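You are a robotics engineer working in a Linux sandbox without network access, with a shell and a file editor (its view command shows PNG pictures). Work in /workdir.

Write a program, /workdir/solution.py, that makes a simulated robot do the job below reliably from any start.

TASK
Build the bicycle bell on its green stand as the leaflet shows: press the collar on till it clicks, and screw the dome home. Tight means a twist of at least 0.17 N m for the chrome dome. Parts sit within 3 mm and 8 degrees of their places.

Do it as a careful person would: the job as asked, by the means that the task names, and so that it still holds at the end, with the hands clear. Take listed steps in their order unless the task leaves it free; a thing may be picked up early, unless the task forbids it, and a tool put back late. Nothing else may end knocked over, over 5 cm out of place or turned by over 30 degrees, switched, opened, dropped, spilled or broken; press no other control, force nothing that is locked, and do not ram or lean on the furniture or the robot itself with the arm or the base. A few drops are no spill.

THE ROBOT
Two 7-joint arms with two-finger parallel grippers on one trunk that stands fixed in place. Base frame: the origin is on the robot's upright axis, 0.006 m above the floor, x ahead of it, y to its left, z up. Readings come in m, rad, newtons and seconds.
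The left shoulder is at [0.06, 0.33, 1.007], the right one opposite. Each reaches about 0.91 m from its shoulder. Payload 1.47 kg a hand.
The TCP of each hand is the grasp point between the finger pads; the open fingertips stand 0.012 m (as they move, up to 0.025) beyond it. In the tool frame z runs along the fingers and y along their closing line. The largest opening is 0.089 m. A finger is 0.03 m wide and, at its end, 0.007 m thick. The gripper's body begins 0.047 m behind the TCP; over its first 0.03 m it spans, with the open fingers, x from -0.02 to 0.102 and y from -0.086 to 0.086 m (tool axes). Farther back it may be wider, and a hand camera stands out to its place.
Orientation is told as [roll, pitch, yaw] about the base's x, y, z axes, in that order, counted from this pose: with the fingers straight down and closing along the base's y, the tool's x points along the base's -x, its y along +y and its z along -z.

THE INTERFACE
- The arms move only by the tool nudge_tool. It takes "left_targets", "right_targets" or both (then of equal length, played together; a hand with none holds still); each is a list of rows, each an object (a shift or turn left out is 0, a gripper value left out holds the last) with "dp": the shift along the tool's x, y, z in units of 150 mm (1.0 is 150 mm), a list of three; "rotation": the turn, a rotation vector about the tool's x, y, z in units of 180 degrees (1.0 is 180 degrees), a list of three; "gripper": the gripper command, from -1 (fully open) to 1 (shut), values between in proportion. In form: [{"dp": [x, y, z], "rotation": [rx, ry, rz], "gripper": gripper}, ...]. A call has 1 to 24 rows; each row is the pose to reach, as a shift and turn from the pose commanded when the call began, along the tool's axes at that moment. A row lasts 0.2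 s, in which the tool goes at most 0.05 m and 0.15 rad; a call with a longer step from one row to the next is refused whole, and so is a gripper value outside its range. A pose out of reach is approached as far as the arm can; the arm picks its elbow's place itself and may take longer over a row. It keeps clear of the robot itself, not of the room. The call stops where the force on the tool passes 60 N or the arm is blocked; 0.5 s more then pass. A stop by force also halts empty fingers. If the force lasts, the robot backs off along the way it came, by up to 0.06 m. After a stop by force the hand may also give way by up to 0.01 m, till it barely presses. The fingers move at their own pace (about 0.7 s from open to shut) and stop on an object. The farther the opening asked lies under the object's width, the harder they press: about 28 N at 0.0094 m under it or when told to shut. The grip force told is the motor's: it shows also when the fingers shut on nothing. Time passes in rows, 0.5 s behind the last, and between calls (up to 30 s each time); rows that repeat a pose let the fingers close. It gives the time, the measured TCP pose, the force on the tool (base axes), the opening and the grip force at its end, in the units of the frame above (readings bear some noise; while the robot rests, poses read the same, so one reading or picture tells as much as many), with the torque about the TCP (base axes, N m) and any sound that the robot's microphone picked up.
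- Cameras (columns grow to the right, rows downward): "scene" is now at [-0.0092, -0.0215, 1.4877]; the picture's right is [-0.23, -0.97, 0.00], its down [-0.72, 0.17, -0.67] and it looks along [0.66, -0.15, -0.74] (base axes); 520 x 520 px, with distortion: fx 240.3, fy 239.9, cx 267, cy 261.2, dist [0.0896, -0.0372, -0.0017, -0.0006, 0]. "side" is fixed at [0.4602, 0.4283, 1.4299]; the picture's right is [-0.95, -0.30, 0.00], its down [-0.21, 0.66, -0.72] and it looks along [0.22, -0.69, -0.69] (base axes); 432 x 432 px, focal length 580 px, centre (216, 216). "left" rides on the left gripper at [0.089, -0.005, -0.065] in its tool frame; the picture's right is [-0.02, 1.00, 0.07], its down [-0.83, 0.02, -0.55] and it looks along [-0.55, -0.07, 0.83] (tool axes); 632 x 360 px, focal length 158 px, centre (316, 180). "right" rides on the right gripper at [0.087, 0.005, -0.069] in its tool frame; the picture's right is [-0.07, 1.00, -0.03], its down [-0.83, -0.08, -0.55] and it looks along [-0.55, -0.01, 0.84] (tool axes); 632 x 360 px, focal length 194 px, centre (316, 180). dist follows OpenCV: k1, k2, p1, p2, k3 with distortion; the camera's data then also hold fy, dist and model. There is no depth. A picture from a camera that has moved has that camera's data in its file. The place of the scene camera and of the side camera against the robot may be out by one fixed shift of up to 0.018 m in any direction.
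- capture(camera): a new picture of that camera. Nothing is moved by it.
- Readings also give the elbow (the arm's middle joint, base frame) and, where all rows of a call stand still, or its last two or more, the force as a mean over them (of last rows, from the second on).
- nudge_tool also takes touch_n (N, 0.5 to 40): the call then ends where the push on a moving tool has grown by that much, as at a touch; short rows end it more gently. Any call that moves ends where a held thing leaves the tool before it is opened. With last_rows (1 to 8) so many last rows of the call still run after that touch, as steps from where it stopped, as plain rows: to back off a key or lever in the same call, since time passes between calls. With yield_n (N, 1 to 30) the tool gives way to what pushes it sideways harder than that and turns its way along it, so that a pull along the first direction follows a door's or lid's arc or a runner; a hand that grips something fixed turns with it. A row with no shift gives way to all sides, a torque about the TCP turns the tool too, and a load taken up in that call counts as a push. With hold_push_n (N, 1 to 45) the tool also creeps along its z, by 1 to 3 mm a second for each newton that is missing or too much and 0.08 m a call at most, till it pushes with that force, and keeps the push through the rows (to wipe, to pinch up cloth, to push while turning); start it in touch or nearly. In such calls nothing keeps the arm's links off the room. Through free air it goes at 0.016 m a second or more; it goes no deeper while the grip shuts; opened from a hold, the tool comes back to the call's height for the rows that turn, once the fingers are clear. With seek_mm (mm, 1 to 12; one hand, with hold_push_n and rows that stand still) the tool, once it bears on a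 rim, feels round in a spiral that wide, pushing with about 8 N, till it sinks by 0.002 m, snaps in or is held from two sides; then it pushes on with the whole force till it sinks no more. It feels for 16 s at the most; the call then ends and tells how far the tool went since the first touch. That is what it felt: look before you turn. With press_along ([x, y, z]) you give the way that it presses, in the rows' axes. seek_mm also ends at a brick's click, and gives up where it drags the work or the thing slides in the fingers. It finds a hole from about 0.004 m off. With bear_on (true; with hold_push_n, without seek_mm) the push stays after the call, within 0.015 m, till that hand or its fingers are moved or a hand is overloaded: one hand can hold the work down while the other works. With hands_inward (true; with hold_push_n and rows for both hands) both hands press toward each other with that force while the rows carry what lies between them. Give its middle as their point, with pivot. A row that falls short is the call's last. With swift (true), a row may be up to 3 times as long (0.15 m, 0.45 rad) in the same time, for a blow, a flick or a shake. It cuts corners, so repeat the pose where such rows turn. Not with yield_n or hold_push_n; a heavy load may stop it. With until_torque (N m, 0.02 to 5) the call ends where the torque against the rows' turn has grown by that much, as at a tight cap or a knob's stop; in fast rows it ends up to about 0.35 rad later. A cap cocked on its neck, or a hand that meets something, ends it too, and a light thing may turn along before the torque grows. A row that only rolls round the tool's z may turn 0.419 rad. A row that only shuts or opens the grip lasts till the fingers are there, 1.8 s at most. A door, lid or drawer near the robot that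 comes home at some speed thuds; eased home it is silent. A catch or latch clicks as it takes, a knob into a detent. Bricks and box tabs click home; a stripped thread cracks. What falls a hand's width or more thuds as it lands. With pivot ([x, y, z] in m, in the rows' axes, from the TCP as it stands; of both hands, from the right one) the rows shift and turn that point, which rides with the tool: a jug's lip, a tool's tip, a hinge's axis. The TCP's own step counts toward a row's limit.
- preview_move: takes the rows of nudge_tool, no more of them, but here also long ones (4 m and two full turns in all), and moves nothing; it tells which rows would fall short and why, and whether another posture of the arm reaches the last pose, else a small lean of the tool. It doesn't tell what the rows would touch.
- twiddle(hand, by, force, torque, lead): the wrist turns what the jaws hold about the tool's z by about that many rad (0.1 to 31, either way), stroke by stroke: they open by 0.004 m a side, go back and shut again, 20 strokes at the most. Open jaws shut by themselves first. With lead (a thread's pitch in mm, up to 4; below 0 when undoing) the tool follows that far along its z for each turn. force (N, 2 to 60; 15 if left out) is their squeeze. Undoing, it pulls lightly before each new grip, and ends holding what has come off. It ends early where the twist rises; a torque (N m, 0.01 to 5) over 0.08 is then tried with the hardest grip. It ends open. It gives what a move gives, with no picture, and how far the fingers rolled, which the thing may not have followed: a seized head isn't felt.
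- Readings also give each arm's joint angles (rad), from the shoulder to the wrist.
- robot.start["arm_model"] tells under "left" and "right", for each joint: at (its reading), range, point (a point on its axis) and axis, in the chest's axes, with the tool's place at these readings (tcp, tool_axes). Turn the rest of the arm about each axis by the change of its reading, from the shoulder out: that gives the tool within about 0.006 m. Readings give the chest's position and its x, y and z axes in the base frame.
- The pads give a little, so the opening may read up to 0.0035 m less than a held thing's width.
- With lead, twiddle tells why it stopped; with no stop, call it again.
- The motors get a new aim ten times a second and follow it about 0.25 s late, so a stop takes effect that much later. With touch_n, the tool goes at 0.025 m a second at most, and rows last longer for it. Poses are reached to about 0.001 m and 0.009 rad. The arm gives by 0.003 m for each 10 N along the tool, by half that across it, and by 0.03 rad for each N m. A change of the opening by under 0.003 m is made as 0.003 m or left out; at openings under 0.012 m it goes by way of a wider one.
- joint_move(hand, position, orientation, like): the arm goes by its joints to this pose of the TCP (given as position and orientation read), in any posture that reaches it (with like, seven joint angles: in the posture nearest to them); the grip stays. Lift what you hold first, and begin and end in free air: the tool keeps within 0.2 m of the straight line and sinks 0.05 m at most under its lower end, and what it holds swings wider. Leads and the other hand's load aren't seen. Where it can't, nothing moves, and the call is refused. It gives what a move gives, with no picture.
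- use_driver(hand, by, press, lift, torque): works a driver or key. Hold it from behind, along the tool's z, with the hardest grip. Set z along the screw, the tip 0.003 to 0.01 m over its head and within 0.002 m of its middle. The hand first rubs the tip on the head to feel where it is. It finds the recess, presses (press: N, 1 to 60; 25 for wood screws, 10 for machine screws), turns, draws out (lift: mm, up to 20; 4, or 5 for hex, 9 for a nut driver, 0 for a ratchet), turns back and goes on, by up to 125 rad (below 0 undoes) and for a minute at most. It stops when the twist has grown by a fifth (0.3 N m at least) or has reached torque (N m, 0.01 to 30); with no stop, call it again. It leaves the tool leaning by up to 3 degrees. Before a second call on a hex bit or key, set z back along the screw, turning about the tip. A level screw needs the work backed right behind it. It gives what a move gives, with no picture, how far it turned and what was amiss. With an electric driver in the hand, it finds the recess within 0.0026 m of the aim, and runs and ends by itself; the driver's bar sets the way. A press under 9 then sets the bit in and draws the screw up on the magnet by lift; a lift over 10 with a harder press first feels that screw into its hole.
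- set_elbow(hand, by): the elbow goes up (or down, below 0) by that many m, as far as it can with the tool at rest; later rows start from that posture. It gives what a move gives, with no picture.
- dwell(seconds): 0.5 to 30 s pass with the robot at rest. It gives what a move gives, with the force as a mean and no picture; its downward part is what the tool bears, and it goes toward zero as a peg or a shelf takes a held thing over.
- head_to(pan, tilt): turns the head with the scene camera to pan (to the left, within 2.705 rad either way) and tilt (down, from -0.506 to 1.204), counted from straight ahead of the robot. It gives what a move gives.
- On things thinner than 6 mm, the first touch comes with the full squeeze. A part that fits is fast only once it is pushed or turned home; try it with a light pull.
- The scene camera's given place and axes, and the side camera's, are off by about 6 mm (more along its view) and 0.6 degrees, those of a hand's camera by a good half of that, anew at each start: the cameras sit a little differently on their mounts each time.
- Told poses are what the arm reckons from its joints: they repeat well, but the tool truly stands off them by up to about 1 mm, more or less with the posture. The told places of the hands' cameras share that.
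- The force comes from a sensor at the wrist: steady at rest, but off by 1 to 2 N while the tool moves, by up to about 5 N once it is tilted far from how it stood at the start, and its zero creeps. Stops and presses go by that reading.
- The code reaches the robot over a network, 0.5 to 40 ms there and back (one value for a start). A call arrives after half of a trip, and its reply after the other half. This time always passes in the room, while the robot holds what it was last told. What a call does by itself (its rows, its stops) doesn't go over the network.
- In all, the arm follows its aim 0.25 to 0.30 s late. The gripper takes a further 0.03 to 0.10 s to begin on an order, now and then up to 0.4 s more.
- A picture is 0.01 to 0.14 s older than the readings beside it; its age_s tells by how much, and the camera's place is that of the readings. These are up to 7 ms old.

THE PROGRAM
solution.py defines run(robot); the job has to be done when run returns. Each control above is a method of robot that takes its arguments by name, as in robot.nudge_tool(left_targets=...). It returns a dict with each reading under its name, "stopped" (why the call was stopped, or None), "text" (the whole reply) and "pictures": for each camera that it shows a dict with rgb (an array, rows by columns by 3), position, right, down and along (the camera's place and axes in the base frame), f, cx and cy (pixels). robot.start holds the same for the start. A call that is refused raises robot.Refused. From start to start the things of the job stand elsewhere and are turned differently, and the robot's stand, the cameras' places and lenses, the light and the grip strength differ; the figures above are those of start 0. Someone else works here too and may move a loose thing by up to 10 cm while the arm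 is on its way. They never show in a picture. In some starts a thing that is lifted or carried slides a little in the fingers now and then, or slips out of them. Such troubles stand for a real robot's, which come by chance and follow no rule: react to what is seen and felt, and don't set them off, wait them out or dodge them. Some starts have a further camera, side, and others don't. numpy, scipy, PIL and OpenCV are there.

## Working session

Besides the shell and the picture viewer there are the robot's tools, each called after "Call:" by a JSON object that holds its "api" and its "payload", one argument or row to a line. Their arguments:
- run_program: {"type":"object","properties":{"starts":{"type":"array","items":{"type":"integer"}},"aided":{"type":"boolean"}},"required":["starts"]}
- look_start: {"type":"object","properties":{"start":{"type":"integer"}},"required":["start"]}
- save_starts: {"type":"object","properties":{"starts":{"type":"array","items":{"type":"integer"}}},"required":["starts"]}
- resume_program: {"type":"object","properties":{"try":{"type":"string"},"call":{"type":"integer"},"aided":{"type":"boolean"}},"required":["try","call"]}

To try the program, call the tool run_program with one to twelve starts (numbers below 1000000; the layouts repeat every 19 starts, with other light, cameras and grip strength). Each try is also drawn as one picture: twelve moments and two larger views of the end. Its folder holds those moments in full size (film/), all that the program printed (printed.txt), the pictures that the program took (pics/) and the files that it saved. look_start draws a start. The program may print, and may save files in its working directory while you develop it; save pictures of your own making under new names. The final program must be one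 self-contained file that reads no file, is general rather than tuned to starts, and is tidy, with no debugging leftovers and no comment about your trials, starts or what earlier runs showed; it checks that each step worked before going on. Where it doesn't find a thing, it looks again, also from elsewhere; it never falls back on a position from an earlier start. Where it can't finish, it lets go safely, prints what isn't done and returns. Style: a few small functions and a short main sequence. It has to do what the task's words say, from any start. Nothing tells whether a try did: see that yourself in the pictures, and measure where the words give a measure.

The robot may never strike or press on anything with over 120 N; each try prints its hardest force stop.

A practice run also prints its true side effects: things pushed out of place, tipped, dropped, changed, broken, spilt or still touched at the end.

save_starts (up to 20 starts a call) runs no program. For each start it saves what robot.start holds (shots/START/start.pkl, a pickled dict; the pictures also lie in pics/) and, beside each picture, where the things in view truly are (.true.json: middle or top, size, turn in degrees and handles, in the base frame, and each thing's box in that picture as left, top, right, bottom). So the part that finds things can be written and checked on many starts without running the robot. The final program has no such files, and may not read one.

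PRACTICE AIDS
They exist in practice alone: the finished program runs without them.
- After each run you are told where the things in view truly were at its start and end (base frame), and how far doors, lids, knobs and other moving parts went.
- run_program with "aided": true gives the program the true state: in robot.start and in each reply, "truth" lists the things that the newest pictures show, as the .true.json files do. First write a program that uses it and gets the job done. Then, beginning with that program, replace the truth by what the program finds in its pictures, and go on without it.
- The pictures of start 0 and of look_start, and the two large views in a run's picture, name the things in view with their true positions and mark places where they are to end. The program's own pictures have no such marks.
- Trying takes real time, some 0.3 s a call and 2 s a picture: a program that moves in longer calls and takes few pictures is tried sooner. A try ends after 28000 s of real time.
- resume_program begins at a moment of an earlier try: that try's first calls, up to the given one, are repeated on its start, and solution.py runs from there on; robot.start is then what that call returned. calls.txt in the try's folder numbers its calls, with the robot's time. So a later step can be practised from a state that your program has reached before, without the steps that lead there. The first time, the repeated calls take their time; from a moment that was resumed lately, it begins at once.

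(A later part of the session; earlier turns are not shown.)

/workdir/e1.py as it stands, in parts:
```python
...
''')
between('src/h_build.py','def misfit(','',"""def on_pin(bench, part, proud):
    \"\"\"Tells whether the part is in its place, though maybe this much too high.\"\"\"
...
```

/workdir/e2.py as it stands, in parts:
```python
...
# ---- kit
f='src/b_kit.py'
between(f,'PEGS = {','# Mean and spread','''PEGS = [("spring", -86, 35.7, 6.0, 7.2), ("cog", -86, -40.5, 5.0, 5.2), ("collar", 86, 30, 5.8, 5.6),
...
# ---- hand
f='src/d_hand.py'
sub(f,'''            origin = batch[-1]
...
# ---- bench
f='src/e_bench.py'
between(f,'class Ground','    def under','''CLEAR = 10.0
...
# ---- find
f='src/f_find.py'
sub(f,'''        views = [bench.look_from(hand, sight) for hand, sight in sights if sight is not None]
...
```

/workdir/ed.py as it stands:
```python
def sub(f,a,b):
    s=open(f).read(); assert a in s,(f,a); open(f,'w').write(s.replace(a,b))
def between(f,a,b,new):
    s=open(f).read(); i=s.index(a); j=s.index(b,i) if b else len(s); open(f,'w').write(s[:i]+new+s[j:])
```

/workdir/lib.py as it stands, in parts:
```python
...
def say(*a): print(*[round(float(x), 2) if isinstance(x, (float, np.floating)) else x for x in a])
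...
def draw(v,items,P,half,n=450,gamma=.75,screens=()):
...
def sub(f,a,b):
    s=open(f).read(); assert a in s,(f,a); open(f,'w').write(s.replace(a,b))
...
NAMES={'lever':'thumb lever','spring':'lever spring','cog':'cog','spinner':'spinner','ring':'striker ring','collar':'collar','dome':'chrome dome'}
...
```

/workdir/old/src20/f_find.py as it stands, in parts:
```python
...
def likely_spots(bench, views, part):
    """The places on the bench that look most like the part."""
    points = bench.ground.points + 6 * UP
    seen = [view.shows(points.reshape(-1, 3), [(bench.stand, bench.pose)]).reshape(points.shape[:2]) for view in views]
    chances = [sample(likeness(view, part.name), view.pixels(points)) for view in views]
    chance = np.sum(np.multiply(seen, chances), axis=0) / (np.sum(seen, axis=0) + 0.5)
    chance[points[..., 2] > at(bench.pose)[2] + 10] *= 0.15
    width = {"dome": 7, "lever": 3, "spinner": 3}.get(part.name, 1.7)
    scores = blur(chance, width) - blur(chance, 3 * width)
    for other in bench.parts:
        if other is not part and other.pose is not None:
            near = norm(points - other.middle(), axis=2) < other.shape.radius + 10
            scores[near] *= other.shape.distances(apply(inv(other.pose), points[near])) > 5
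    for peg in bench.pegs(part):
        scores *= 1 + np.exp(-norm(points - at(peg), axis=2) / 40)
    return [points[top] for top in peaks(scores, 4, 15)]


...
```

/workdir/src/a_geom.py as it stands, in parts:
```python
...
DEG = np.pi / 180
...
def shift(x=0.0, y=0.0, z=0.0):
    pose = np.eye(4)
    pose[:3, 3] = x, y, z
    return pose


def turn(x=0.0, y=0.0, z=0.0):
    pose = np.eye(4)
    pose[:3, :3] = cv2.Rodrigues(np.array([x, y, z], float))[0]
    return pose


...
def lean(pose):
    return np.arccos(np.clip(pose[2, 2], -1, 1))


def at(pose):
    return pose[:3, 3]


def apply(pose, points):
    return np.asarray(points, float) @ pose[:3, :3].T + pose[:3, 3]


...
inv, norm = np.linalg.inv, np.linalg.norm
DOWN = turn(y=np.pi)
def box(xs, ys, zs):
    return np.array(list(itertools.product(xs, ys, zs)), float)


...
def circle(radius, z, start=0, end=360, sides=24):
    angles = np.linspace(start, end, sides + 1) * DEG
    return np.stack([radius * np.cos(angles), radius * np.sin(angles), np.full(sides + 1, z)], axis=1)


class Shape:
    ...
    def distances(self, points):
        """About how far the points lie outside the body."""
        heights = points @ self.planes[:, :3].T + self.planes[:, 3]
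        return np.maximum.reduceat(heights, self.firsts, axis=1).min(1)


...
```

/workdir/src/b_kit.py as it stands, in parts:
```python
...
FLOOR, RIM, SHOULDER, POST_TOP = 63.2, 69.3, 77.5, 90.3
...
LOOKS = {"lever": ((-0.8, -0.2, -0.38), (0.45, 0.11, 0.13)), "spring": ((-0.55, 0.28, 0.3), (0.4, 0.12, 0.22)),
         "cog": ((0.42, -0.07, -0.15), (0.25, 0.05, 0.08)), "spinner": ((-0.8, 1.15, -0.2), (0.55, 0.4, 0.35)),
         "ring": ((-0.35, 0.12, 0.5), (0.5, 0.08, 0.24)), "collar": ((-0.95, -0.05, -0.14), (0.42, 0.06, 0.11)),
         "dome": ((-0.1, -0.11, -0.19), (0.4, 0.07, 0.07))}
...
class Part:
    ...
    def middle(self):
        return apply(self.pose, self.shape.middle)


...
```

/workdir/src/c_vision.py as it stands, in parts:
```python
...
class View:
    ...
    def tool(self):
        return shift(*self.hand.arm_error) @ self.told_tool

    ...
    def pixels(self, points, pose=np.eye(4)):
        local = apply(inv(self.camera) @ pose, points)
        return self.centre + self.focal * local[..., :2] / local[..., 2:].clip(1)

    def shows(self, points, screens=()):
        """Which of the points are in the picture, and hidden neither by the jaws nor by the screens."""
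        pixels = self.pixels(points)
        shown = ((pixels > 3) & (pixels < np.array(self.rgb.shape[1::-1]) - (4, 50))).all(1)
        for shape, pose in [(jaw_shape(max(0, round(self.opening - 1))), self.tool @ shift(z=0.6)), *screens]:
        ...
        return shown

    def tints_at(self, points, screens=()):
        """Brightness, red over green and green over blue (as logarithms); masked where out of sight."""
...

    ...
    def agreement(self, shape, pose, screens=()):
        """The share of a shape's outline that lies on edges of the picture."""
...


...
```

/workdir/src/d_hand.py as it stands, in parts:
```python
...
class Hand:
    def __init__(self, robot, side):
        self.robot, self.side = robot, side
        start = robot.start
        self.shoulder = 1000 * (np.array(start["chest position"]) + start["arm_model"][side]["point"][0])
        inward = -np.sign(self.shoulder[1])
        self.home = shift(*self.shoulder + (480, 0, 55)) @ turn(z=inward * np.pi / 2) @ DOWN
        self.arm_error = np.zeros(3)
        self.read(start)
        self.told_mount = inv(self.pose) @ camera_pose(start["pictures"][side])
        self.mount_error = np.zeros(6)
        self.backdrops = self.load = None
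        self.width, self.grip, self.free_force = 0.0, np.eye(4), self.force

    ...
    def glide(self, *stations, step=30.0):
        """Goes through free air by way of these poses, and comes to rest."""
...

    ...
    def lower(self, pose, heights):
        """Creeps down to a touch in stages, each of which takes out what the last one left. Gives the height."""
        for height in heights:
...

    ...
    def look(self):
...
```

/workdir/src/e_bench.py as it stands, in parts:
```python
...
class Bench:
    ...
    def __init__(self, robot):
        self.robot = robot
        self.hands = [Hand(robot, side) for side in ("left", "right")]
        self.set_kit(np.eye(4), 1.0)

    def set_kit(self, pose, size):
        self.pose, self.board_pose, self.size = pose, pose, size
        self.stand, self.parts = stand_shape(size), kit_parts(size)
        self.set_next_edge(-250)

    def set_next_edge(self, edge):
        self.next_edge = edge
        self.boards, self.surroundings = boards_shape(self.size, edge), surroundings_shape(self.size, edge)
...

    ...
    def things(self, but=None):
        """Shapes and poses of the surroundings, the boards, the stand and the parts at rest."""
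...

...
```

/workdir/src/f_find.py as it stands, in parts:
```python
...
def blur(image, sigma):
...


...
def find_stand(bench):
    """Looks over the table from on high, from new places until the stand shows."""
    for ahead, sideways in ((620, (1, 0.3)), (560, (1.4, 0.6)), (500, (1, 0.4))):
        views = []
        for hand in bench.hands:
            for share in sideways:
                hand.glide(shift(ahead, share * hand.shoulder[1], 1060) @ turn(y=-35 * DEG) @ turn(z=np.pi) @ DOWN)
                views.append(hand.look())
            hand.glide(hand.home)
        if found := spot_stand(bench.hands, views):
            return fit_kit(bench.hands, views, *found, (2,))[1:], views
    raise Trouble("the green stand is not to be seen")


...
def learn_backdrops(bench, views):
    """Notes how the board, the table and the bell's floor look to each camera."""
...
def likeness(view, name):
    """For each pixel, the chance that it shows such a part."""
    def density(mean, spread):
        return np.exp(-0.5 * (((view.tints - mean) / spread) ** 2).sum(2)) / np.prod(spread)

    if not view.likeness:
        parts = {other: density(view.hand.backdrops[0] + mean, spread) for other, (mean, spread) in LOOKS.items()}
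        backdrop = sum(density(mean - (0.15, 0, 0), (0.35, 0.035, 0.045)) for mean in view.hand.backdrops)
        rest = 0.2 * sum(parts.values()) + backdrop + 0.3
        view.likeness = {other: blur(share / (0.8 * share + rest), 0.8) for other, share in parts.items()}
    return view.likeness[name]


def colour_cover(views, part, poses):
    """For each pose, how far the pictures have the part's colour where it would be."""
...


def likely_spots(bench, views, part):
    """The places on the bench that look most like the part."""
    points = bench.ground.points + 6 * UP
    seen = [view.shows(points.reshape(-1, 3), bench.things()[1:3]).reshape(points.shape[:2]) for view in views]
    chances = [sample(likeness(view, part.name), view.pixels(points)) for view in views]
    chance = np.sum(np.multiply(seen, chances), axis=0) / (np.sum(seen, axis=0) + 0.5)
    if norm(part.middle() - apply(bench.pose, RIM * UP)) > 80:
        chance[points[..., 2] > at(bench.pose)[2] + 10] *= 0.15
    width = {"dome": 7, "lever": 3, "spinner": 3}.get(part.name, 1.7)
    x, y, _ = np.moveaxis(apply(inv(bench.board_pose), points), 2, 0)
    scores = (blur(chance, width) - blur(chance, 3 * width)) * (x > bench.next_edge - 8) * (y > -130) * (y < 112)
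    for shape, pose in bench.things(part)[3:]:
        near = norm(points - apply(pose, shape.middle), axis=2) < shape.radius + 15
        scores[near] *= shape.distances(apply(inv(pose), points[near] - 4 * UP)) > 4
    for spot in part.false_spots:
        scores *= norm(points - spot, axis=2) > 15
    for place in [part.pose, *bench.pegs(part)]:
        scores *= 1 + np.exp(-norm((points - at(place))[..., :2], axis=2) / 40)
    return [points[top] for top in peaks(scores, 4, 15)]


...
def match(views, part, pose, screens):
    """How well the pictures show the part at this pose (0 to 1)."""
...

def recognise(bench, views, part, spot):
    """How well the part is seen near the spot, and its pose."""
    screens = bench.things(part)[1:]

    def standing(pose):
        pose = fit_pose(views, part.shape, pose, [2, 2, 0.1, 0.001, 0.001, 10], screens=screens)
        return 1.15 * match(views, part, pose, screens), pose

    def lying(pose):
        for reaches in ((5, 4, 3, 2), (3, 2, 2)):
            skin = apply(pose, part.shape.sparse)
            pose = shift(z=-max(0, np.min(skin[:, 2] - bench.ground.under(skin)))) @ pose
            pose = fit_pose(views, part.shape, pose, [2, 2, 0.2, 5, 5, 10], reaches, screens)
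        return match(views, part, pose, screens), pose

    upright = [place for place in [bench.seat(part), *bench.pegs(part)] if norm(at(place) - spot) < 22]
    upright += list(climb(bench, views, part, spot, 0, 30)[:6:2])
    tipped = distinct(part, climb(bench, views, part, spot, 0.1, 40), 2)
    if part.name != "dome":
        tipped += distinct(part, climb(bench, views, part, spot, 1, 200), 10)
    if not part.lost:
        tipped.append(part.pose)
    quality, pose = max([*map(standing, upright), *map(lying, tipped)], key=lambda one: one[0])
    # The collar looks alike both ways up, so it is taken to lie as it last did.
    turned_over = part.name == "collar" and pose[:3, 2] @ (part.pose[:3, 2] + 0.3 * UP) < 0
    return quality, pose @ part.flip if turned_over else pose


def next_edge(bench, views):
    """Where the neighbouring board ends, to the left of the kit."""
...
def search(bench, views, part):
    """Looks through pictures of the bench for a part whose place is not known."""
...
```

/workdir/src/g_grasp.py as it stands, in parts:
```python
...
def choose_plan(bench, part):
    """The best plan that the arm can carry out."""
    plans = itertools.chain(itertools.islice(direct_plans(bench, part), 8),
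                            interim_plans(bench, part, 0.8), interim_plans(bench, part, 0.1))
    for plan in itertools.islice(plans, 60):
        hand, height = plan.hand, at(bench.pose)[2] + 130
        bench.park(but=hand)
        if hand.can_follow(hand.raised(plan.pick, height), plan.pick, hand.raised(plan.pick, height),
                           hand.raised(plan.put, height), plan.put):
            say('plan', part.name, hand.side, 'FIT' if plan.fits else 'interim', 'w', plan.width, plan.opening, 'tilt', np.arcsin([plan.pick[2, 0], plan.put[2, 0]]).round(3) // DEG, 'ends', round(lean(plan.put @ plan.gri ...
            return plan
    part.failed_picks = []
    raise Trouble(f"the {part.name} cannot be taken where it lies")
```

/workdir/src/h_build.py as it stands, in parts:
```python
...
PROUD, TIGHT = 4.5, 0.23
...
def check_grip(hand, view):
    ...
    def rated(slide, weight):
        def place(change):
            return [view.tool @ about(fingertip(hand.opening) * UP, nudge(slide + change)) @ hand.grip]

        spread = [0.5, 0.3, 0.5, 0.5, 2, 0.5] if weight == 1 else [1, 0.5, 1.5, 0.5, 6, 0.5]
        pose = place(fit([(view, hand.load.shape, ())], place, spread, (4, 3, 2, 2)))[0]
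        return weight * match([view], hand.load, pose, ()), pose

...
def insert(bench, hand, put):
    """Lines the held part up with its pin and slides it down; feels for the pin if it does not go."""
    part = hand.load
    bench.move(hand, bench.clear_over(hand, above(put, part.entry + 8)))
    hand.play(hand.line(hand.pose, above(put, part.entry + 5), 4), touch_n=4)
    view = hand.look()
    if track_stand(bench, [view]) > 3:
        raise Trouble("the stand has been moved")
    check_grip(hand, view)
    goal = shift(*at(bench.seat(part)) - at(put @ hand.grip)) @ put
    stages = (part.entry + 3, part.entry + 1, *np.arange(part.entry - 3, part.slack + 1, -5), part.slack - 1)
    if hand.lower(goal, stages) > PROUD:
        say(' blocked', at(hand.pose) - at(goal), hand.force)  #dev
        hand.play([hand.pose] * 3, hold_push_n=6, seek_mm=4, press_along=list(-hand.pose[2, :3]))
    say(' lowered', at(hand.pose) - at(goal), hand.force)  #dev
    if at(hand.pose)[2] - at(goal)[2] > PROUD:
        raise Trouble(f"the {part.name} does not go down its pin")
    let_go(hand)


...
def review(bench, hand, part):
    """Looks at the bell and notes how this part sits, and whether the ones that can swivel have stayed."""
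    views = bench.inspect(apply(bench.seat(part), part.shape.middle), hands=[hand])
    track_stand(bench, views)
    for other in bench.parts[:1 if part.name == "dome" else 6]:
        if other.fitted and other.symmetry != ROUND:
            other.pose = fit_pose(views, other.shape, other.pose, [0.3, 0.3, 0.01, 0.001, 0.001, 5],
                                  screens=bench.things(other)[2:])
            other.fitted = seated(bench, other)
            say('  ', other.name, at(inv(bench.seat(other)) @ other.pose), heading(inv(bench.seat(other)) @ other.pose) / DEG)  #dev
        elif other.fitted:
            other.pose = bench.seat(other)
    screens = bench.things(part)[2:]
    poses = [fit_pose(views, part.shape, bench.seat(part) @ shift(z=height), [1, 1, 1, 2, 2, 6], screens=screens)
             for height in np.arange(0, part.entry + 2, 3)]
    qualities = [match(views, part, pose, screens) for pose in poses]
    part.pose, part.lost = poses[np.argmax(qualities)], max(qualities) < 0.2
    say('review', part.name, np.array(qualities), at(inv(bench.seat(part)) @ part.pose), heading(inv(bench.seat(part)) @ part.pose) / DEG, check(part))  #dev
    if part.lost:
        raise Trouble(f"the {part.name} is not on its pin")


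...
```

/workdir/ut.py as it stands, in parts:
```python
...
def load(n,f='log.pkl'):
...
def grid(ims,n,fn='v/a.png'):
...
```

View /workdir/v/b.png

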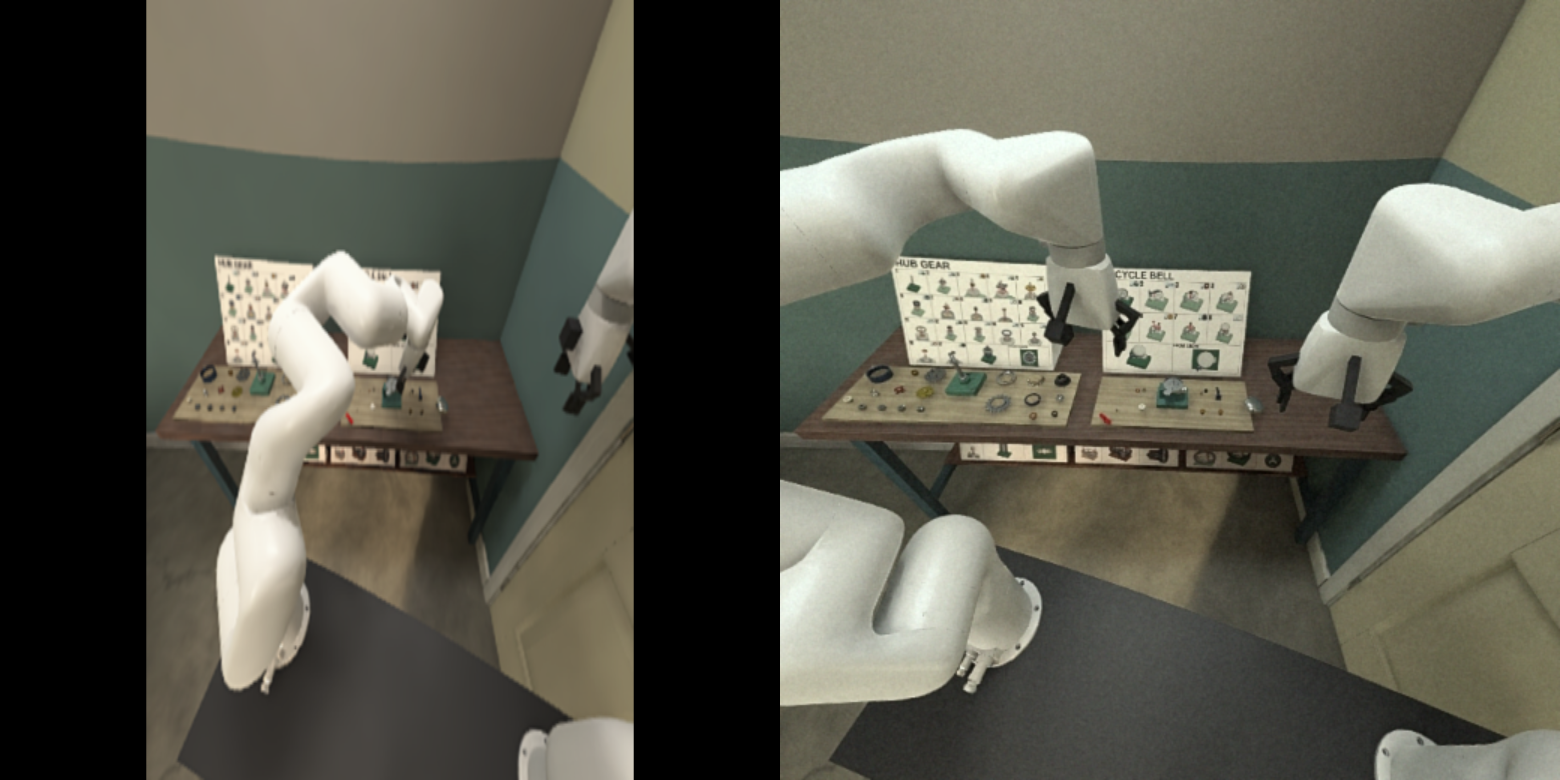

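```bash
cd /workdir && cat > e3.py <<'E'
from ed import *
h='src/h_build.py';f='src/f_find.py';e='src/e_bench.py'
sub('src/d_hand.py','''        inward = -np.sign(self.shoulder[1])
        self.home = shift(*self.shoulder + (480, 0, 55)) @ turn(z=inward * np.pi / 2) @ DOWN
''','')
sub('src/d_hand.py','''        self.backdrops = self.load = None
''','''        self.home = self.backdrops = self.load = None
''')
sub(e,'''        self.set_kit(np.eye(4), 1.0)
''','''        between_hands = np.mean([at(hand.pose)[1] for hand in self.hands])
        self.set_kit(shift(690, between_hands, 755) @ turn(z=-np.pi / 2), 1.0)
''')
sub(e,'''        self.set_next_edge(-250)
''','''        self.set_next_edge(-250)
        for hand, side in zip(self.hands, (1, -1)):
            hand.home = shift(*apply(pose, (-320 * side, -150, 305))) @ turn(z=-side * np.pi / 2) @ DOWN
''')
between(f,'    for ahead, sideways in','                views.append(hand.look())','''    for ahead, inward in ((80, (30, 230)), (20, (0, 130)), (-40, (60, 200))):
        views = []
        for hand, side in zip(bench.hands, (1, -1)):
            for way in inward:
                hand.glide(shift(*at(hand.home) + (ahead, -side * way, 0)) @ turn(y=-35 * DEG) @ turn(z=np.pi) @ DOWN)
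''')
sub(f,'''    quality, pose = max([*map(standing, upright), *map(lying, tipped)], key=lambda one: one[0])
''','''    taken = [apply(place, shape.middle) for shape, place in screens if abs(shape.radius - part.shape.radius) < 5]
    quality, pose = max(((quality * all(norm(apply(pose, part.shape.middle) - other) > 4 for other in taken), pose)
                         for quality, pose in [*map(standing, upright), *map(lying, tipped)]), key=lambda one: one[0])
''')
sub(h,'''    if hand.lower(goal, stages) > PROUD:
        say(' blocked', at(hand.pose) - at(goal), hand.force)  #dev
''','''    height = hand.lower(goal, stages)
    if height > PROUD and hand.lower(goal, [stage for stage in stages if stage < height - 1]) > PROUD:
        say(' blocked', height, at(hand.pose) - at(goal), hand.force)  #dev
''')
sub(h,'''    qualities = [match(views, part, pose, screens) for pose in poses]
''','''    qualities = [match(views, part, pose, screens) * 0.93 ** rank for rank, pose in enumerate(poses)]
''')
sub('src/g_grasp.py','''    part.failed_picks = []
''','''    for other in bench.parts:
        other.lost, other.failed_picks = not other.fitted, []
''')
E
python3 e3.py; cat > t15.py <<'E'
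# tints of parts in close views
from lib import *
A={}
for r,s in ((20,0),(20,3),(20,4),(20,8),(20,10),(21,2),(19,13)):
    b,V=views(r,s);learn_backdrops(b,V[:18])
    for v in V[24:]:
        for i,p in enumerate(b.parts):
            T=v.tool@v.r['grip'] if v.r['load']==i else v.r['parts'][i]
            if T is None or not v.r['truth']: continue
            m=apply(T,p.shape.middle)
            if norm(m-at(v.camera))>170 or not any(t['name']==NAMES[p.name] and norm(1000*np.array(t['centre'])-m)<(4.5 if i==0 else 1.5) for t in v.r['truth']): continue
            if m[2]>at(b.pose)[2]+40 and v.r['load']!=i: continue
            t=v.tints_at(apply(T,p.flesh))
            if t.count()>100: A.setdefault((p.name,v.r['load']==i),[]).append(np.ma.median(t,axis=0)-v.hand.backdrops[0])
for k in sorted(A): print(k,len(A[k]),np.mean(A[k],0),np.std(A[k],0),np.min(A[k],0)[0],LOOKS[k[0]])
E
python3 t15.py
```

```text
('cog', False) 65 [ 0.24 -0.08 -0.08] [0.23 0.02 0.03] -0.29709387 ((0.42, -0.07, -0.15), (0.25, 0.05, 0.08))
('cog', True) 24 [-0.5  -0.07 -0.05] [0.15 0.02 0.03] -0.728858 ((0.42, -0.07, -0.15), (0.25, 0.05, 0.08))
('collar', False) 127 [-0.86 -0.04 -0.07] [0.28 0.03 0.03] -1.4548302 ((-0.95, -0.05, -0.14), (0.42, 0.06, 0.11))
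('collar', True) 18 [-1.77 -0.08 -0.1 ] [0.29 0.04 0.05] -2.070776 ((-0.95, -0.05, -0.14), (0.42, 0.06, 0.11))
('dome', False) 64 [-0.04 -0.08 -0.11] [0.1  0.01 0.03] -0.2925148 ((-0.1, -0.11, -0.19), (0.4, 0.07, 0.07))
('dome', True) 10 [-0.37 -0.07 -0.08] [0.08 0.03 0.01] -0.48822784 ((-0.1, -0.11, -0.19), (0.4, 0.07, 0.07))
('lever', False) 32 [-0.7  -0.24 -0.38] [0.3  0.05 0.06] -1.3112803 ((-0.8, -0.2, -0.38), (0.45, 0.11, 0.13))
('lever', True) 27 [-0.95 -0.24 -0.35] [0.33 0.04 0.04] -1.4302642 ((-0.8, -0.2, -0.38), (0.45, 0.11, 0.13))
('ring', False) 207 [-0.23  0.09  0.41] [0.42 0.09 0.25] -1.0459456 ((-0.35, 0.12, 0.5), (0.5, 0.08, 0.24))
('ring', True) 35 [-0.95  0.17  0.46] [0.35 0.05 0.13] -1.6153841 ((-0.35, 0.12, 0.5), (0.5, 0.08, 0.24))
('spinner', False) 118 [-0.89  0.94  0.08] [0.38 0.33 0.23] -1.6979041 ((-0.8, 1.15, -0.2), (0.55, 0.4, 0.35))
('spinner', True) 34 [-1.53  0.69  0.05] [0.28 0.27 0.07] -2.0417666 ((-0.8, 1.15, -0.2), (0.55, 0.4, 0.35))
('spring', False) 33 [-0.6   0.25  0.3 ] [0.25 0.05 0.1 ] -1.1393852 ((-0.55, 0.28, 0.3), (0.4, 0.12, 0.22))
('spring', True) 25 [-1.37  0.27  0.14] [0.39 0.15 0.13] -1.845453 ((-0.55, 0.28, 0.3), (0.4, 0.12, 0.22))
```

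```bash
cd /workdir && cat > e3.py <<'E'
from ed import *
sub('src/b_kit.py','''"cog": ((0.42, -0.07, -0.15), (0.25, 0.05, 0.08)), "spinner": ((-0.8, 1.15, -0.2), (0.55, 0.4, 0.35)),''','''"cog": ((0.3, -0.08, -0.12), (0.3, 0.04, 0.07)), "spinner": ((-0.8, 1.05, -0.1), (0.55, 0.4, 0.35)),''')
sub('src/h_build.py','''return weight * match([view], hand.load, pose, ()), pose''','''return weight * view.agreement(hand.load.shape, pose), pose''')
E
python3 e3.py; grep -c "between_hands" src/e_bench.py; cat > t16.py <<'E'
# offline first survey on logged runs: t16.py run:start ...
from lib import *
import sys,lib
lib.say=lambda *a:None
for a in sys.argv[1:]:
    b,V=views(*a.split(':'));learn_backdrops(b,[v for v in V if 'measure_kit' in v.tag]);S=[v for v in V if 'survey' in v.tag][:6];b.pose=S[0].r['stand'];b.board_pose=V[S[-1].n+1].r['board'] if len(V)>S[-1].n+1 else b.pose
    b.set_next_edge(next_edge(b,S[-2:]));T=[t for v in S for t in v.r['truth']];o=[]
    for p in sorted(b.parts,key=lambda p:-p.shape.radius):
        search(b,S,p);d=min(norm(1000*np.array(t['centre'])-p.middle()) for t in T if t['name']==NAMES[p.name]);o.append(f"{p.name} {'LOST' if p.lost else round(d,1)}")
    print(a,' '.join(o),'rings apart',round(norm(b.parts[4].middle()-b.parts[5].middle())))
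E
export OMP_NUM_THREADS=1 OPENBLAS_NUM_THREADS=1; (python3 t16.py 20:0 20:2 21:2 20:3 20:4 20:7 20:8 20:10 > /tmp/a.txt &  python3 t16.py 15:1 15:5 15:6 15:11 15:16 15:17 19:13 > /tmp/b.txt; wait); cat /tmp/a.txt /tmp/b.txt; python3 t12.py 20 | grep "cog\|4 spinner\|dome"
```

```text
2
20:0 dome LOST lever 2.6 spinner 0.6 cog 0.5 collar 0.6 spring 1.1 ring 0.9 ring 3.9 rings apart 4
20:2 dome 1.1 lever 2.5 spinner 0.6 cog 0.6 collar 1.3 spring 5.9 ring 0.9 ring 5.2 rings apart 5
21:2 dome 1.6 lever 2.7 spinner 0.7 cog 0.6 collar 1.4 spring 6.0 ring 1.2 ring 5.1 rings apart 5
20:3 dome 1.4 lever 3.5 spinner 0.6 cog 0.9 collar 1.4 spring 0.9 ring 1.1 ring 6.0 rings apart 5
20:4 dome 1.0 lever 2.0 spinner 1.0 cog 1.6 collar 0.7 spring 7.4 ring 1.2 ring 5.4 rings apart 4
20:7 dome 1.1 lever 3.2 spinner 0.3 cog 0.6 collar 0.6 spring 0.3 ring 0.2 ring 0.6 rings apart 48
20:8 dome 3.3 lever 2.8 spinner 0.6 cog 0.7 collar 1.4 spring 0.8 ring 0.7 ring 5.2 rings apart 5
20:10 dome 0.7 lever 3.1 spinner 0.1 cog 0.7 collar 0.4 spring 6.9 ring 0.6 ring 0.6 rings apart 54
0 cog true [-0.1  0.3  0. ]  in hand [0.61 0.31 0.32 0.47 0.42 0.27] [ 0.1  -0.1   0.07]
0 dome true [ 0.6 -0.7  0.1]  in hand [0.72 0.14 0.54 0.54 0.53 0.18] [0.05 0.03 0.17]
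3 cog true [-0.1 -0.5 -0.1]  in hand [0.54 0.23 0.26 0.41 0.4  0.29] [ 0.22 -0.03  0.2 ]
4 cog true [ 0.4  0.1 -0.8]  in hand [0.54 0.28 0.36 0.41 0.38 0.28] [0.08 0.03 0.23]
4 spinner true [-1.2  0.9 -4.1]  in hand [0.4  0.61 0.61 0.4  0.24 0.2 ] [-1.2   0.11 -2.64]
8 cog true [ 0.1  0.8 -0.4]  in hand [0.43 0.18 0.18 0.33 0.27 0.21] [0.26 0.03 0.28]Traceback (most recent call last):
  File "/workdir/t16.py", line 6, in <module>
    b,V=views(*a.split(':'));learn_backdrops(b,[v for v in V if 'measure_kit' in v.tag]);S=[v for v in V if 'survey' in v.tag][:6];b.pose=S[0].r['stand'];b.board_pose=V[S[-1].n+1].r['board'] if len(V)>S[-1].n+1 else b.pose
                             ~~~~~~~~~~~~~~~^^^^^^^^^^^^^^^^^^^^^^^^^^^^^^^^^^^^^^^^^^^^
  File "/workdir/src/f_find.py", line 95, in learn_backdrops
    hand.backdrops = [np.ma.median(np.ma.stack(area).reshape(-1, 3), axis=0).filled(0) for area in tints]
                                   ~~~~~~~~~~~^^^^^^
    _d = func(tuple(np.asarray(a) for a in x), *args, **params)
    raise ValueError('need at least one array to stack')
ValueError: need at least one array to stack
```

```bash
cd /workdir && cat > e3.py <<'E'
from ed import *
f='src/f_find.py'
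sub(f,'''bench.things()[1:3]).reshape(points.shape[:2]) for view in views]''','''bench.things(part)[1:]).reshape(points.shape[:2]) for view in views]''')
between(f,'    taken = [apply(place','    # The collar looks','''    def free(pose):
        inside = [shape.distances(apply(inv(place) @ pose, part.flesh)) < -0.5 for shape, place in bench.things(part)]
        return np.any(inside, axis=0).mean() < 0.5

    found = [(quality * free(pose), pose) for quality, pose in [*map(standing, upright), *map(lying, tipped)]]
    quality, pose = max(found, key=lambda one: one[0])
''')
sub('t16.py',"[v for v in V if 'measure_kit' in v.tag]","V[:16]")
sub('t16.py',"lib.say=lambda *a:None","import os\nlib.say=(lambda *a:None) if not os.getenv('V') else lib.say")
sub('t16.py',"        search(b,S,p)","        if os.getenv('V'): print([tuple(apply(inv(b.pose),x)[:2].round().astype(int).tolist()) for x in likely_spots(b,S,p)])\n        search(b,S,p)")
E
python3 e3.py; export OMP_NUM_THREADS=1 OPENBLAS_NUM_THREADS=1; V=1 python3 t16.py 20:0 20:4
```

```text
[(226, -98), (212, -130), (-122, 112), (112, 112)]
search dome [0.14 0.06 0.   0.  ] 
[(-90, -92), (228, -90), (28, 28), (-48, 18)]
search lever [0.59] 
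[(-186, -66), (-90, 38), (-256, -64), (92, -48)]
search spinner [0.71] 
[(-90, -42), (210, 112), (-122, 112), (-30, 112)]
search cog [0.53] 
[(90, 32), (110, 104), (52, 26), (-60, 106)]
search collar [0.66] 
[(-90, 38), (92, -48), (146, -48), (236, -96)]
search spring [0.55] 
[(92, -48), (146, -48), (236, -96), (-164, -52)]
search ring [0.6] 
[(146, -48), (98, -46), (236, -96), (-164, -52)]
search ring [0.58] 
20:0 dome LOST lever 2.6 spinner 0.6 cog 0.5 collar 0.6 spring 1.1 ring 0.9 ring 0.6 rings apart 54
[(220, -66), (-218, 30), (-92, -44), (90, 34)]
search dome [0.27 0.04 0.02 0.01] 
[(-212, 46), (32, 26), (38, -24), (-26, 30)]
search lever [0.58] 
[(0, -76), (-90, 38), (242, -48), (92, 32)]
search spinner [0.68] 
[(-92, -42), (-288, 62), (-288, 84), (-46, -42)]
search cog [0.51] 
[(92, 32), (240, -38), (-278, -38), (-278, -84)]
search collar [0.63] 
[(-92, 38), (142, -48), (-2, -90), (188, -48)]
search spring [0.57] 
[(144, -48), (94, -48), (188, -48), (418, -54)]
search ring [0.63] 
[(94, -48), (154, -48), (138, -46), (188, -48)]
search ring [0.49] 
20:4 dome 1.2 lever 2.0 spinner 0.9 cog 1.6 collar 0.7 spring 1.4 ring 1.2 ring 1.1 rings apart 54
```

```bash
cd /workdir && cat > t17.py <<'E'
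from lib import *
import sys,lib
ims=[]
for a in sys.argv[1:]:
    b,V=views(*a.split(':'));learn_backdrops(b,V[:16]);S=[v for v in V if 'survey' in v.tag][:6];b.pose=S[0].r['stand'];b.board_pose=V[S[-1].n+1].r['board'] if len(V)>S[-1].n+1 else b.pose
    b.set_next_edge(next_edge(b,S[-2:]));p=b.parts[7];spot=likely_spots(b,S,p)[0]
    square = spot + box((-8, 0, 8), (-8, 0, 8), (0,))
    C=[view for view in S if view.shows(square, [(b.stand, b.pose)]).sum() > 5]
    for k in range(3):
        q,T=recognise(b,C,p,spot);print(a,q,lean(T)/DEG,apply(T,p.shape.middle),[round(v.agreement(p.shape,T),2) for v in C],[colour_cover([v],p,T[None])[0].round(2) for v in C])
    print([t for t in S[0].r['truth'] if 'dome' in t['name']])
    for v in C[:3]:
        ims.append(draw(v,[(p.shape,T)],spot,70,300));v.rgb=np.repeat((255*likeness(v,'dome')).astype(np.uint8)[...,None],3,2);ims.append(draw(v,[],spot,70,300,1))
grid(ims,6)
E
python3 t17.py 20:0 20:4 20:8 15:17 | sed 's/np.float[0-9]*//g'
```

```text
20:0 0.14120406278749664 27.2578373844195 [ 566.   -328.66  759.37] [(0.21), (0.31), (0.36), (0.29), (0.35)] [(0.19), (0.17), (0.22), (0.24), (0.21)]
20:0 0.25069622105668793 18.39502176604245 [ 560.34 -324.58  755.65] [(0.48), (0.51), (0.55), (0.63), (0.61)] [(0.18), (0.17), (0.2), (0.23), (0.23)]
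20:0 0.25300582527936477 18.496930749860176 [ 560.12 -324.75  755.26] [(0.49), (0.5), (0.56), (0.65), (0.61)] [(0.18), (0.17), (0.2), (0.23), (0.23)]
[{'name': 'chrome dome', 'centre': [0.56, -0.324, 0.755], 'size': [0.062, 0.062, 0.024], 'yaw': -153.0, 'tilt': 19, 'foot_top_z': [0.732, 0.778]}]
20:4 0.2695906157364874 1.2074182697257333e-06 [ 690.49 -134.15  759.31] [(0.37), (0.37), (0.69)] [(0.27), (0.2), (0.1)]
20:4 0.2710818631997547 1.2074182697257333e-06 [ 690.53 -134.17  759.31] [(0.38), (0.37), (0.7)] [(0.27), (0.2), (0.1)]
20:4 0.2724170369686346 0.0 [ 690.51 -134.18  759.31] [(0.38), (0.38), (0.7)] [(0.27), (0.2), (0.1)]
[{'name': 'chrome dome', 'centre': [0.69, -0.134, 0.76], 'size': [0.062, 0.062, 0.024], 'yaw': 172.0, 'tilt': 0, 'foot_top_z': [0.748, 0.772]}]
20:8 0.2556084303624454 2.561320938754782e-06 [ 709.47 -131.18  748.34] [(0.35), (0.35), (0.38)] [(0.29), (0.24), (0.32)]
20:8 0.27884162055786815 0.0 [ 708.89 -130.76  748.35] [(0.36), (0.38), (0.41)] [(0.29), (0.24), (0.34)]
20:8 0.2763264194357996 1.9090959104164224e-06 [ 708.78 -130.79  748.35] [(0.36), (0.38), (0.39)] [(0.29), (0.24), (0.34)]
[{'name': 'chrome dome', 'centre': [0.71, -0.134, 0.749], 'size': [0.061, 0.061, 0.023], 'yaw': -88.0, 'tilt': 0, 'foot_top_z': [0.737, 0.76]}]
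15:17 0.21703920622751882 31.471590775861937 [ 661.3  -313.64  750.66] [(0.35), (0.23), (0.32)] [(0.62), (0.47), (0.46)]
15:17 0.21577461663388 8.264234760736356 [ 658.02 -316.82  742.77] [(0.22), (0.27), (0.38)] [(0.59), (0.44), (0.47)]
15:17 0.2526728262885097 34.637034906544464 [ 655.87 -313.75  751.65] [(0.36), (0.38), (0.31)] [(0.61), (0.44), (0.49)]
[{'name': 'chrome dome', 'centre': [0.659, -0.313, 0.75], 'size': [0.055, 0.055, 0.021], 'yaw': -142.0, 'tilt': 14, 'foot_top_z': [0.73, 0.77]}]
```

View /workdir/v/a.png

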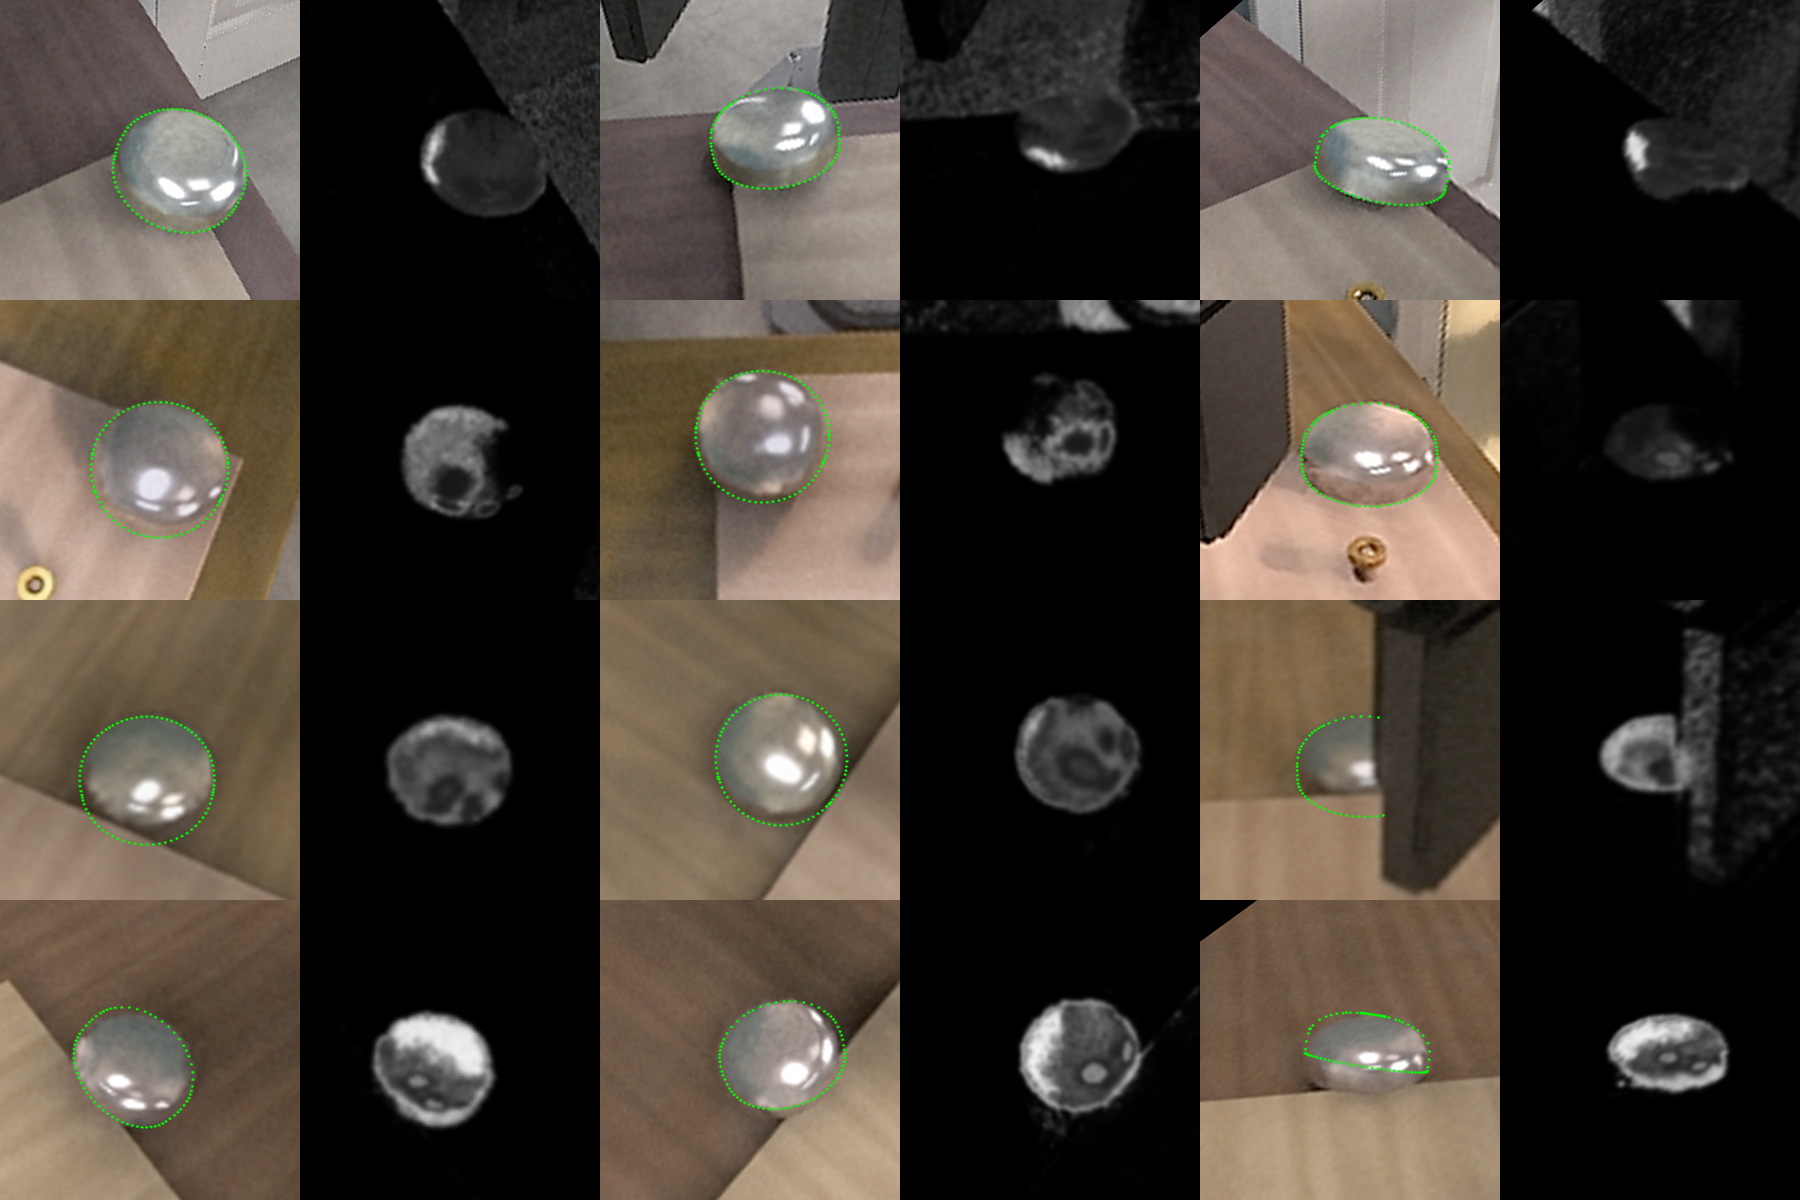

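```bash
cd /workdir && cat > e3.py <<'E'
from ed import *
f='src/f_find.py'
sub(f,'''        backdrop = sum(density(mean - (0.15, 0, 0), (0.35, 0.035, 0.045)) for mean in view.hand.backdrops)
        rest = 0.2 * sum(parts.values()) + backdrop + 0.3
''','''        board, table, steel = (density(mean - (0.15, 0, 0), (0.35, 0.035, 0.045)) for mean in view.hand.backdrops)
        bell = cv2.fillConvexPoly(np.zeros(steel.shape), view.pixels(view.hand.bell).astype(np.int32), 1)
        rest = 0.2 * sum(parts.values()) + board + table + bell * steel + 0.3
''')
sub(f,'''.filled(0) for area in tints]
''','''.filled(0) for area in tints]
        hand.bell = apply(bench.pose, bench.size * circle(36, FLOOR))
''')
sub(f,'''        view.likeness = {other: blur(share / (0.8 * share + rest), 0.8) for other, share in parts.items()}
''','''        view.likeness = {other: blur(share / (0.8 * share + rest + bell * steel * (other != "dome")), 0.8)
                         for other, share in parts.items()}
''')
sub(f,'board + table + bell * steel + 0.3','board + table + 0.3')
sub('src/d_hand.py','self.home = self.backdrops = self.load = None','self.home = self.backdrops = self.bell = self.load = None')
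E
python3 e3.py; python3 - <<'E'
from lib import *
b,V=views(15,17)
print([(v.n,v.tag.split('/')[-3:][0]) for v in V][16:])
E
```

```text
[(16, 'run'), (17, 'run'), (18, 'survey'), (19, 'survey'), (20, 'survey'), (21, 'survey'), (22, 'survey'), (23, 'survey'), (24, 'spinner'), (25, 'spinner'), (26, 'spinner'), (27, 'spring'), (28, 'spring'), (29, 'spring'), (30, 'cog'), (31, 'cog'), (32, 'cog'), (33, 'lever'), (34, 'lever'), (35, 'lever'), (36, 'collar'), (37, 'collar'), (38, 'collar'), (39, 'ring'), (40, 'ring'), (41, 'ring'), (42, 'dome'), (43, 'dome'), (44, 'dome')]
```

```bash
cd /workdir && cat > t16.py <<'E'
# offline first survey (+ close views) on logged runs: t16.py run:start ...
from lib import *
import sys,lib,os
cv2.setNumThreads(1)
lib.say=(lambda *a:None) if not os.getenv('V') else lib.say
for a in sys.argv[1:]:
    b,V=views(*a.split(':'));S=[v for v in V if 'survey' in v.tag][:6];b.pose=S[0].r['stand'];learn_backdrops(b,V[:S[0].n]);b.board_pose=V[S[-1].n+1].r['board'] if len(V)>S[-1].n+1 else b.pose
    b.set_next_edge(next_edge(b,S[-2:]));T=[t for v in S for t in v.r['truth']];o=[];c=[]
    def err(p,P):
        t=min((t for t in T if t['name']==NAMES[p.name]),key=lambda t:norm(1000*np.array(t['centre'])-apply(P,p.shape.middle)))
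        return f"{norm(1000*np.array(t['centre'])-apply(P,p.shape.middle)):.1f}"+(f"({lean(P)/DEG:.0f}/{t['tilt']})" if t['tilt']>3 or lean(P)>.06 else '')
    for p in sorted(b.parts,key=lambda p:-p.shape.radius):
        if os.getenv('V'): print([tuple(apply(inv(b.pose),x)[:2].round().astype(int).tolist()) for x in likely_spots(b,S,p)])
        search(b,S,p);o.append(f"{p.name} {'LOST' if p.lost else err(p,p.pose)}")
    for p in b.parts:
        C=[v for v in V if v.tag==p.name]
        if C and p.name!='ring': q,P=recognise(b,C,p,p.middle());c.append(f"{p.name} q{q:.2f} {err(p,P)}")
    print(a,' '.join(o),'apart',round(norm(b.parts[4].middle()-b.parts[5].middle())));c and print('     close:',' '.join(c))
E
cat > reg.sh <<'E'
export OMP_NUM_THREADS=1 OPENBLAS_NUM_THREADS=1; (python3 t16.py 20:0 21:2 20:3 20:4 20:7 20:8 20:10 15:3 > /tmp/a.txt &  python3 t16.py 15:1 15:5 15:6 15:11 15:16 15:17 > /tmp/b.txt; wait); cat /tmp/a.txt /tmp/b.txt
E
time bash reg.sh
```

```text
20:0 dome 0.8(18/19) lever 2.5 spinner 0.6 cog 0.5 collar 0.6 spring 1.1 ring 0.9 ring 0.6 apart 54
21:2 dome 1.7 lever 2.7 spinner 0.7 cog 0.6 collar 1.4 spring 0.9 ring 1.2 ring 1.1 apart 47
20:3 dome 1.0(20/19) lever 3.5 spinner 0.5(84/90) cog 0.9 collar 1.4 spring 0.9 ring 1.1 ring 0.8 apart 51
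20:4 dome LOST lever 2.0 spinner 1.0 cog 1.6 collar 0.7 spring 1.4 ring 1.2 ring 1.1 apart 54
20:7 dome 1.1 lever 3.2 spinner 0.3 cog 0.6 collar 0.6 spring 0.2 ring 0.2 ring 0.6 apart 48
20:8 dome 2.2 lever 2.8 spinner 0.6 cog 0.7 collar 1.4 spring 0.8 ring 0.7 ring 1.1 apart 53
20:10 dome 6.1(18/0) lever 3.2 spinner 0.1 cog 0.7 collar 0.4 spring 0.9 ring 0.6 ring 0.6 apart 54
15:3 dome 1.4(19/19) lever 3.2 spinner 0.6(84/90) cog 0.9 collar 1.4 spring 0.8 ring 1.0 ring 0.6 apart 50
     close: lever q0.60 3.3 spring q0.50 0.9 cog q0.48 1.1 spinner q0.64 0.6(90/90) collar q0.63 1.2 dome q0.38 1.6(21/19)
15:1 dome 2.3 lever 2.5(89/90) spinner 0.6 cog 1.5 collar 1.7 spring 0.9 ring 1.5 ring 1.7 apart 49
     close: lever q0.65 2.6(91/90) spring q0.56 1.1 cog q0.44 1.3 spinner q0.76 0.9 collar q0.70 1.4 dome q0.54 0.8
15:5 dome 1.1 lever 2.9(20/22) spinner 1.2 cog 0.9 collar 0.6 spring 1.2 ring 1.3 ring 0.2 apart 51
     close: lever q0.66 2.6(23/22) spring q0.57 0.9 cog q0.55 0.9 spinner q0.73 1.0 collar q0.65 0.6 dome q0.47 1.0
15:6 dome 1.2 lever 2.2(89/90) spinner 0.4 cog 0.8 collar 0.4 spring 0.9 ring 0.4 ring 0.6 apart 48
     close: lever q0.58 2.5(90/90) spring q0.51 0.8 cog q0.35 0.8 spinner q0.70 0.9 collar q0.69 0.3 dome q0.44 0.7
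15:11 dome 2.0 lever 2.5 spinner 2.1(94/90) cog 0.5 collar 0.7 spring 0.9 ring 0.3 ring 0.6 apart 51
     close: lever q0.68 2.8 spring q0.55 0.8 cog q0.49 0.8 spinner q0.56 2.2(96/90) collar q0.66 0.7 dome q0.37 0.4
15:16 dome 1.5 lever 1.9(94/90) spinner 0.6 cog 1.2 collar 0.8 spring 1.2 ring 0.8 ring 0.7 apart 50
     close: lever q0.68 2.4(90/90) spring q0.51 1.1 cog q0.59 1.1 spinner q0.59 0.6 collar q0.62 0.9 dome q0.47 0.8
15:17 dome 2.2(17/14) lever 3.0 spinner 0.8(119/123) cog 1.2 collar 1.2 spring 1.2 ring 1.1 ring 1.1 apart 47
     close: lever q0.63 2.4 spring q0.48 1.2 cog q0.46 1.3 spinner q0.59 1.4(121/123) collar q0.61 1.0 dome q0.39 1.6(17/14)
real	2m1.536s
user	3m48.482s
sys	0m5.022s
```

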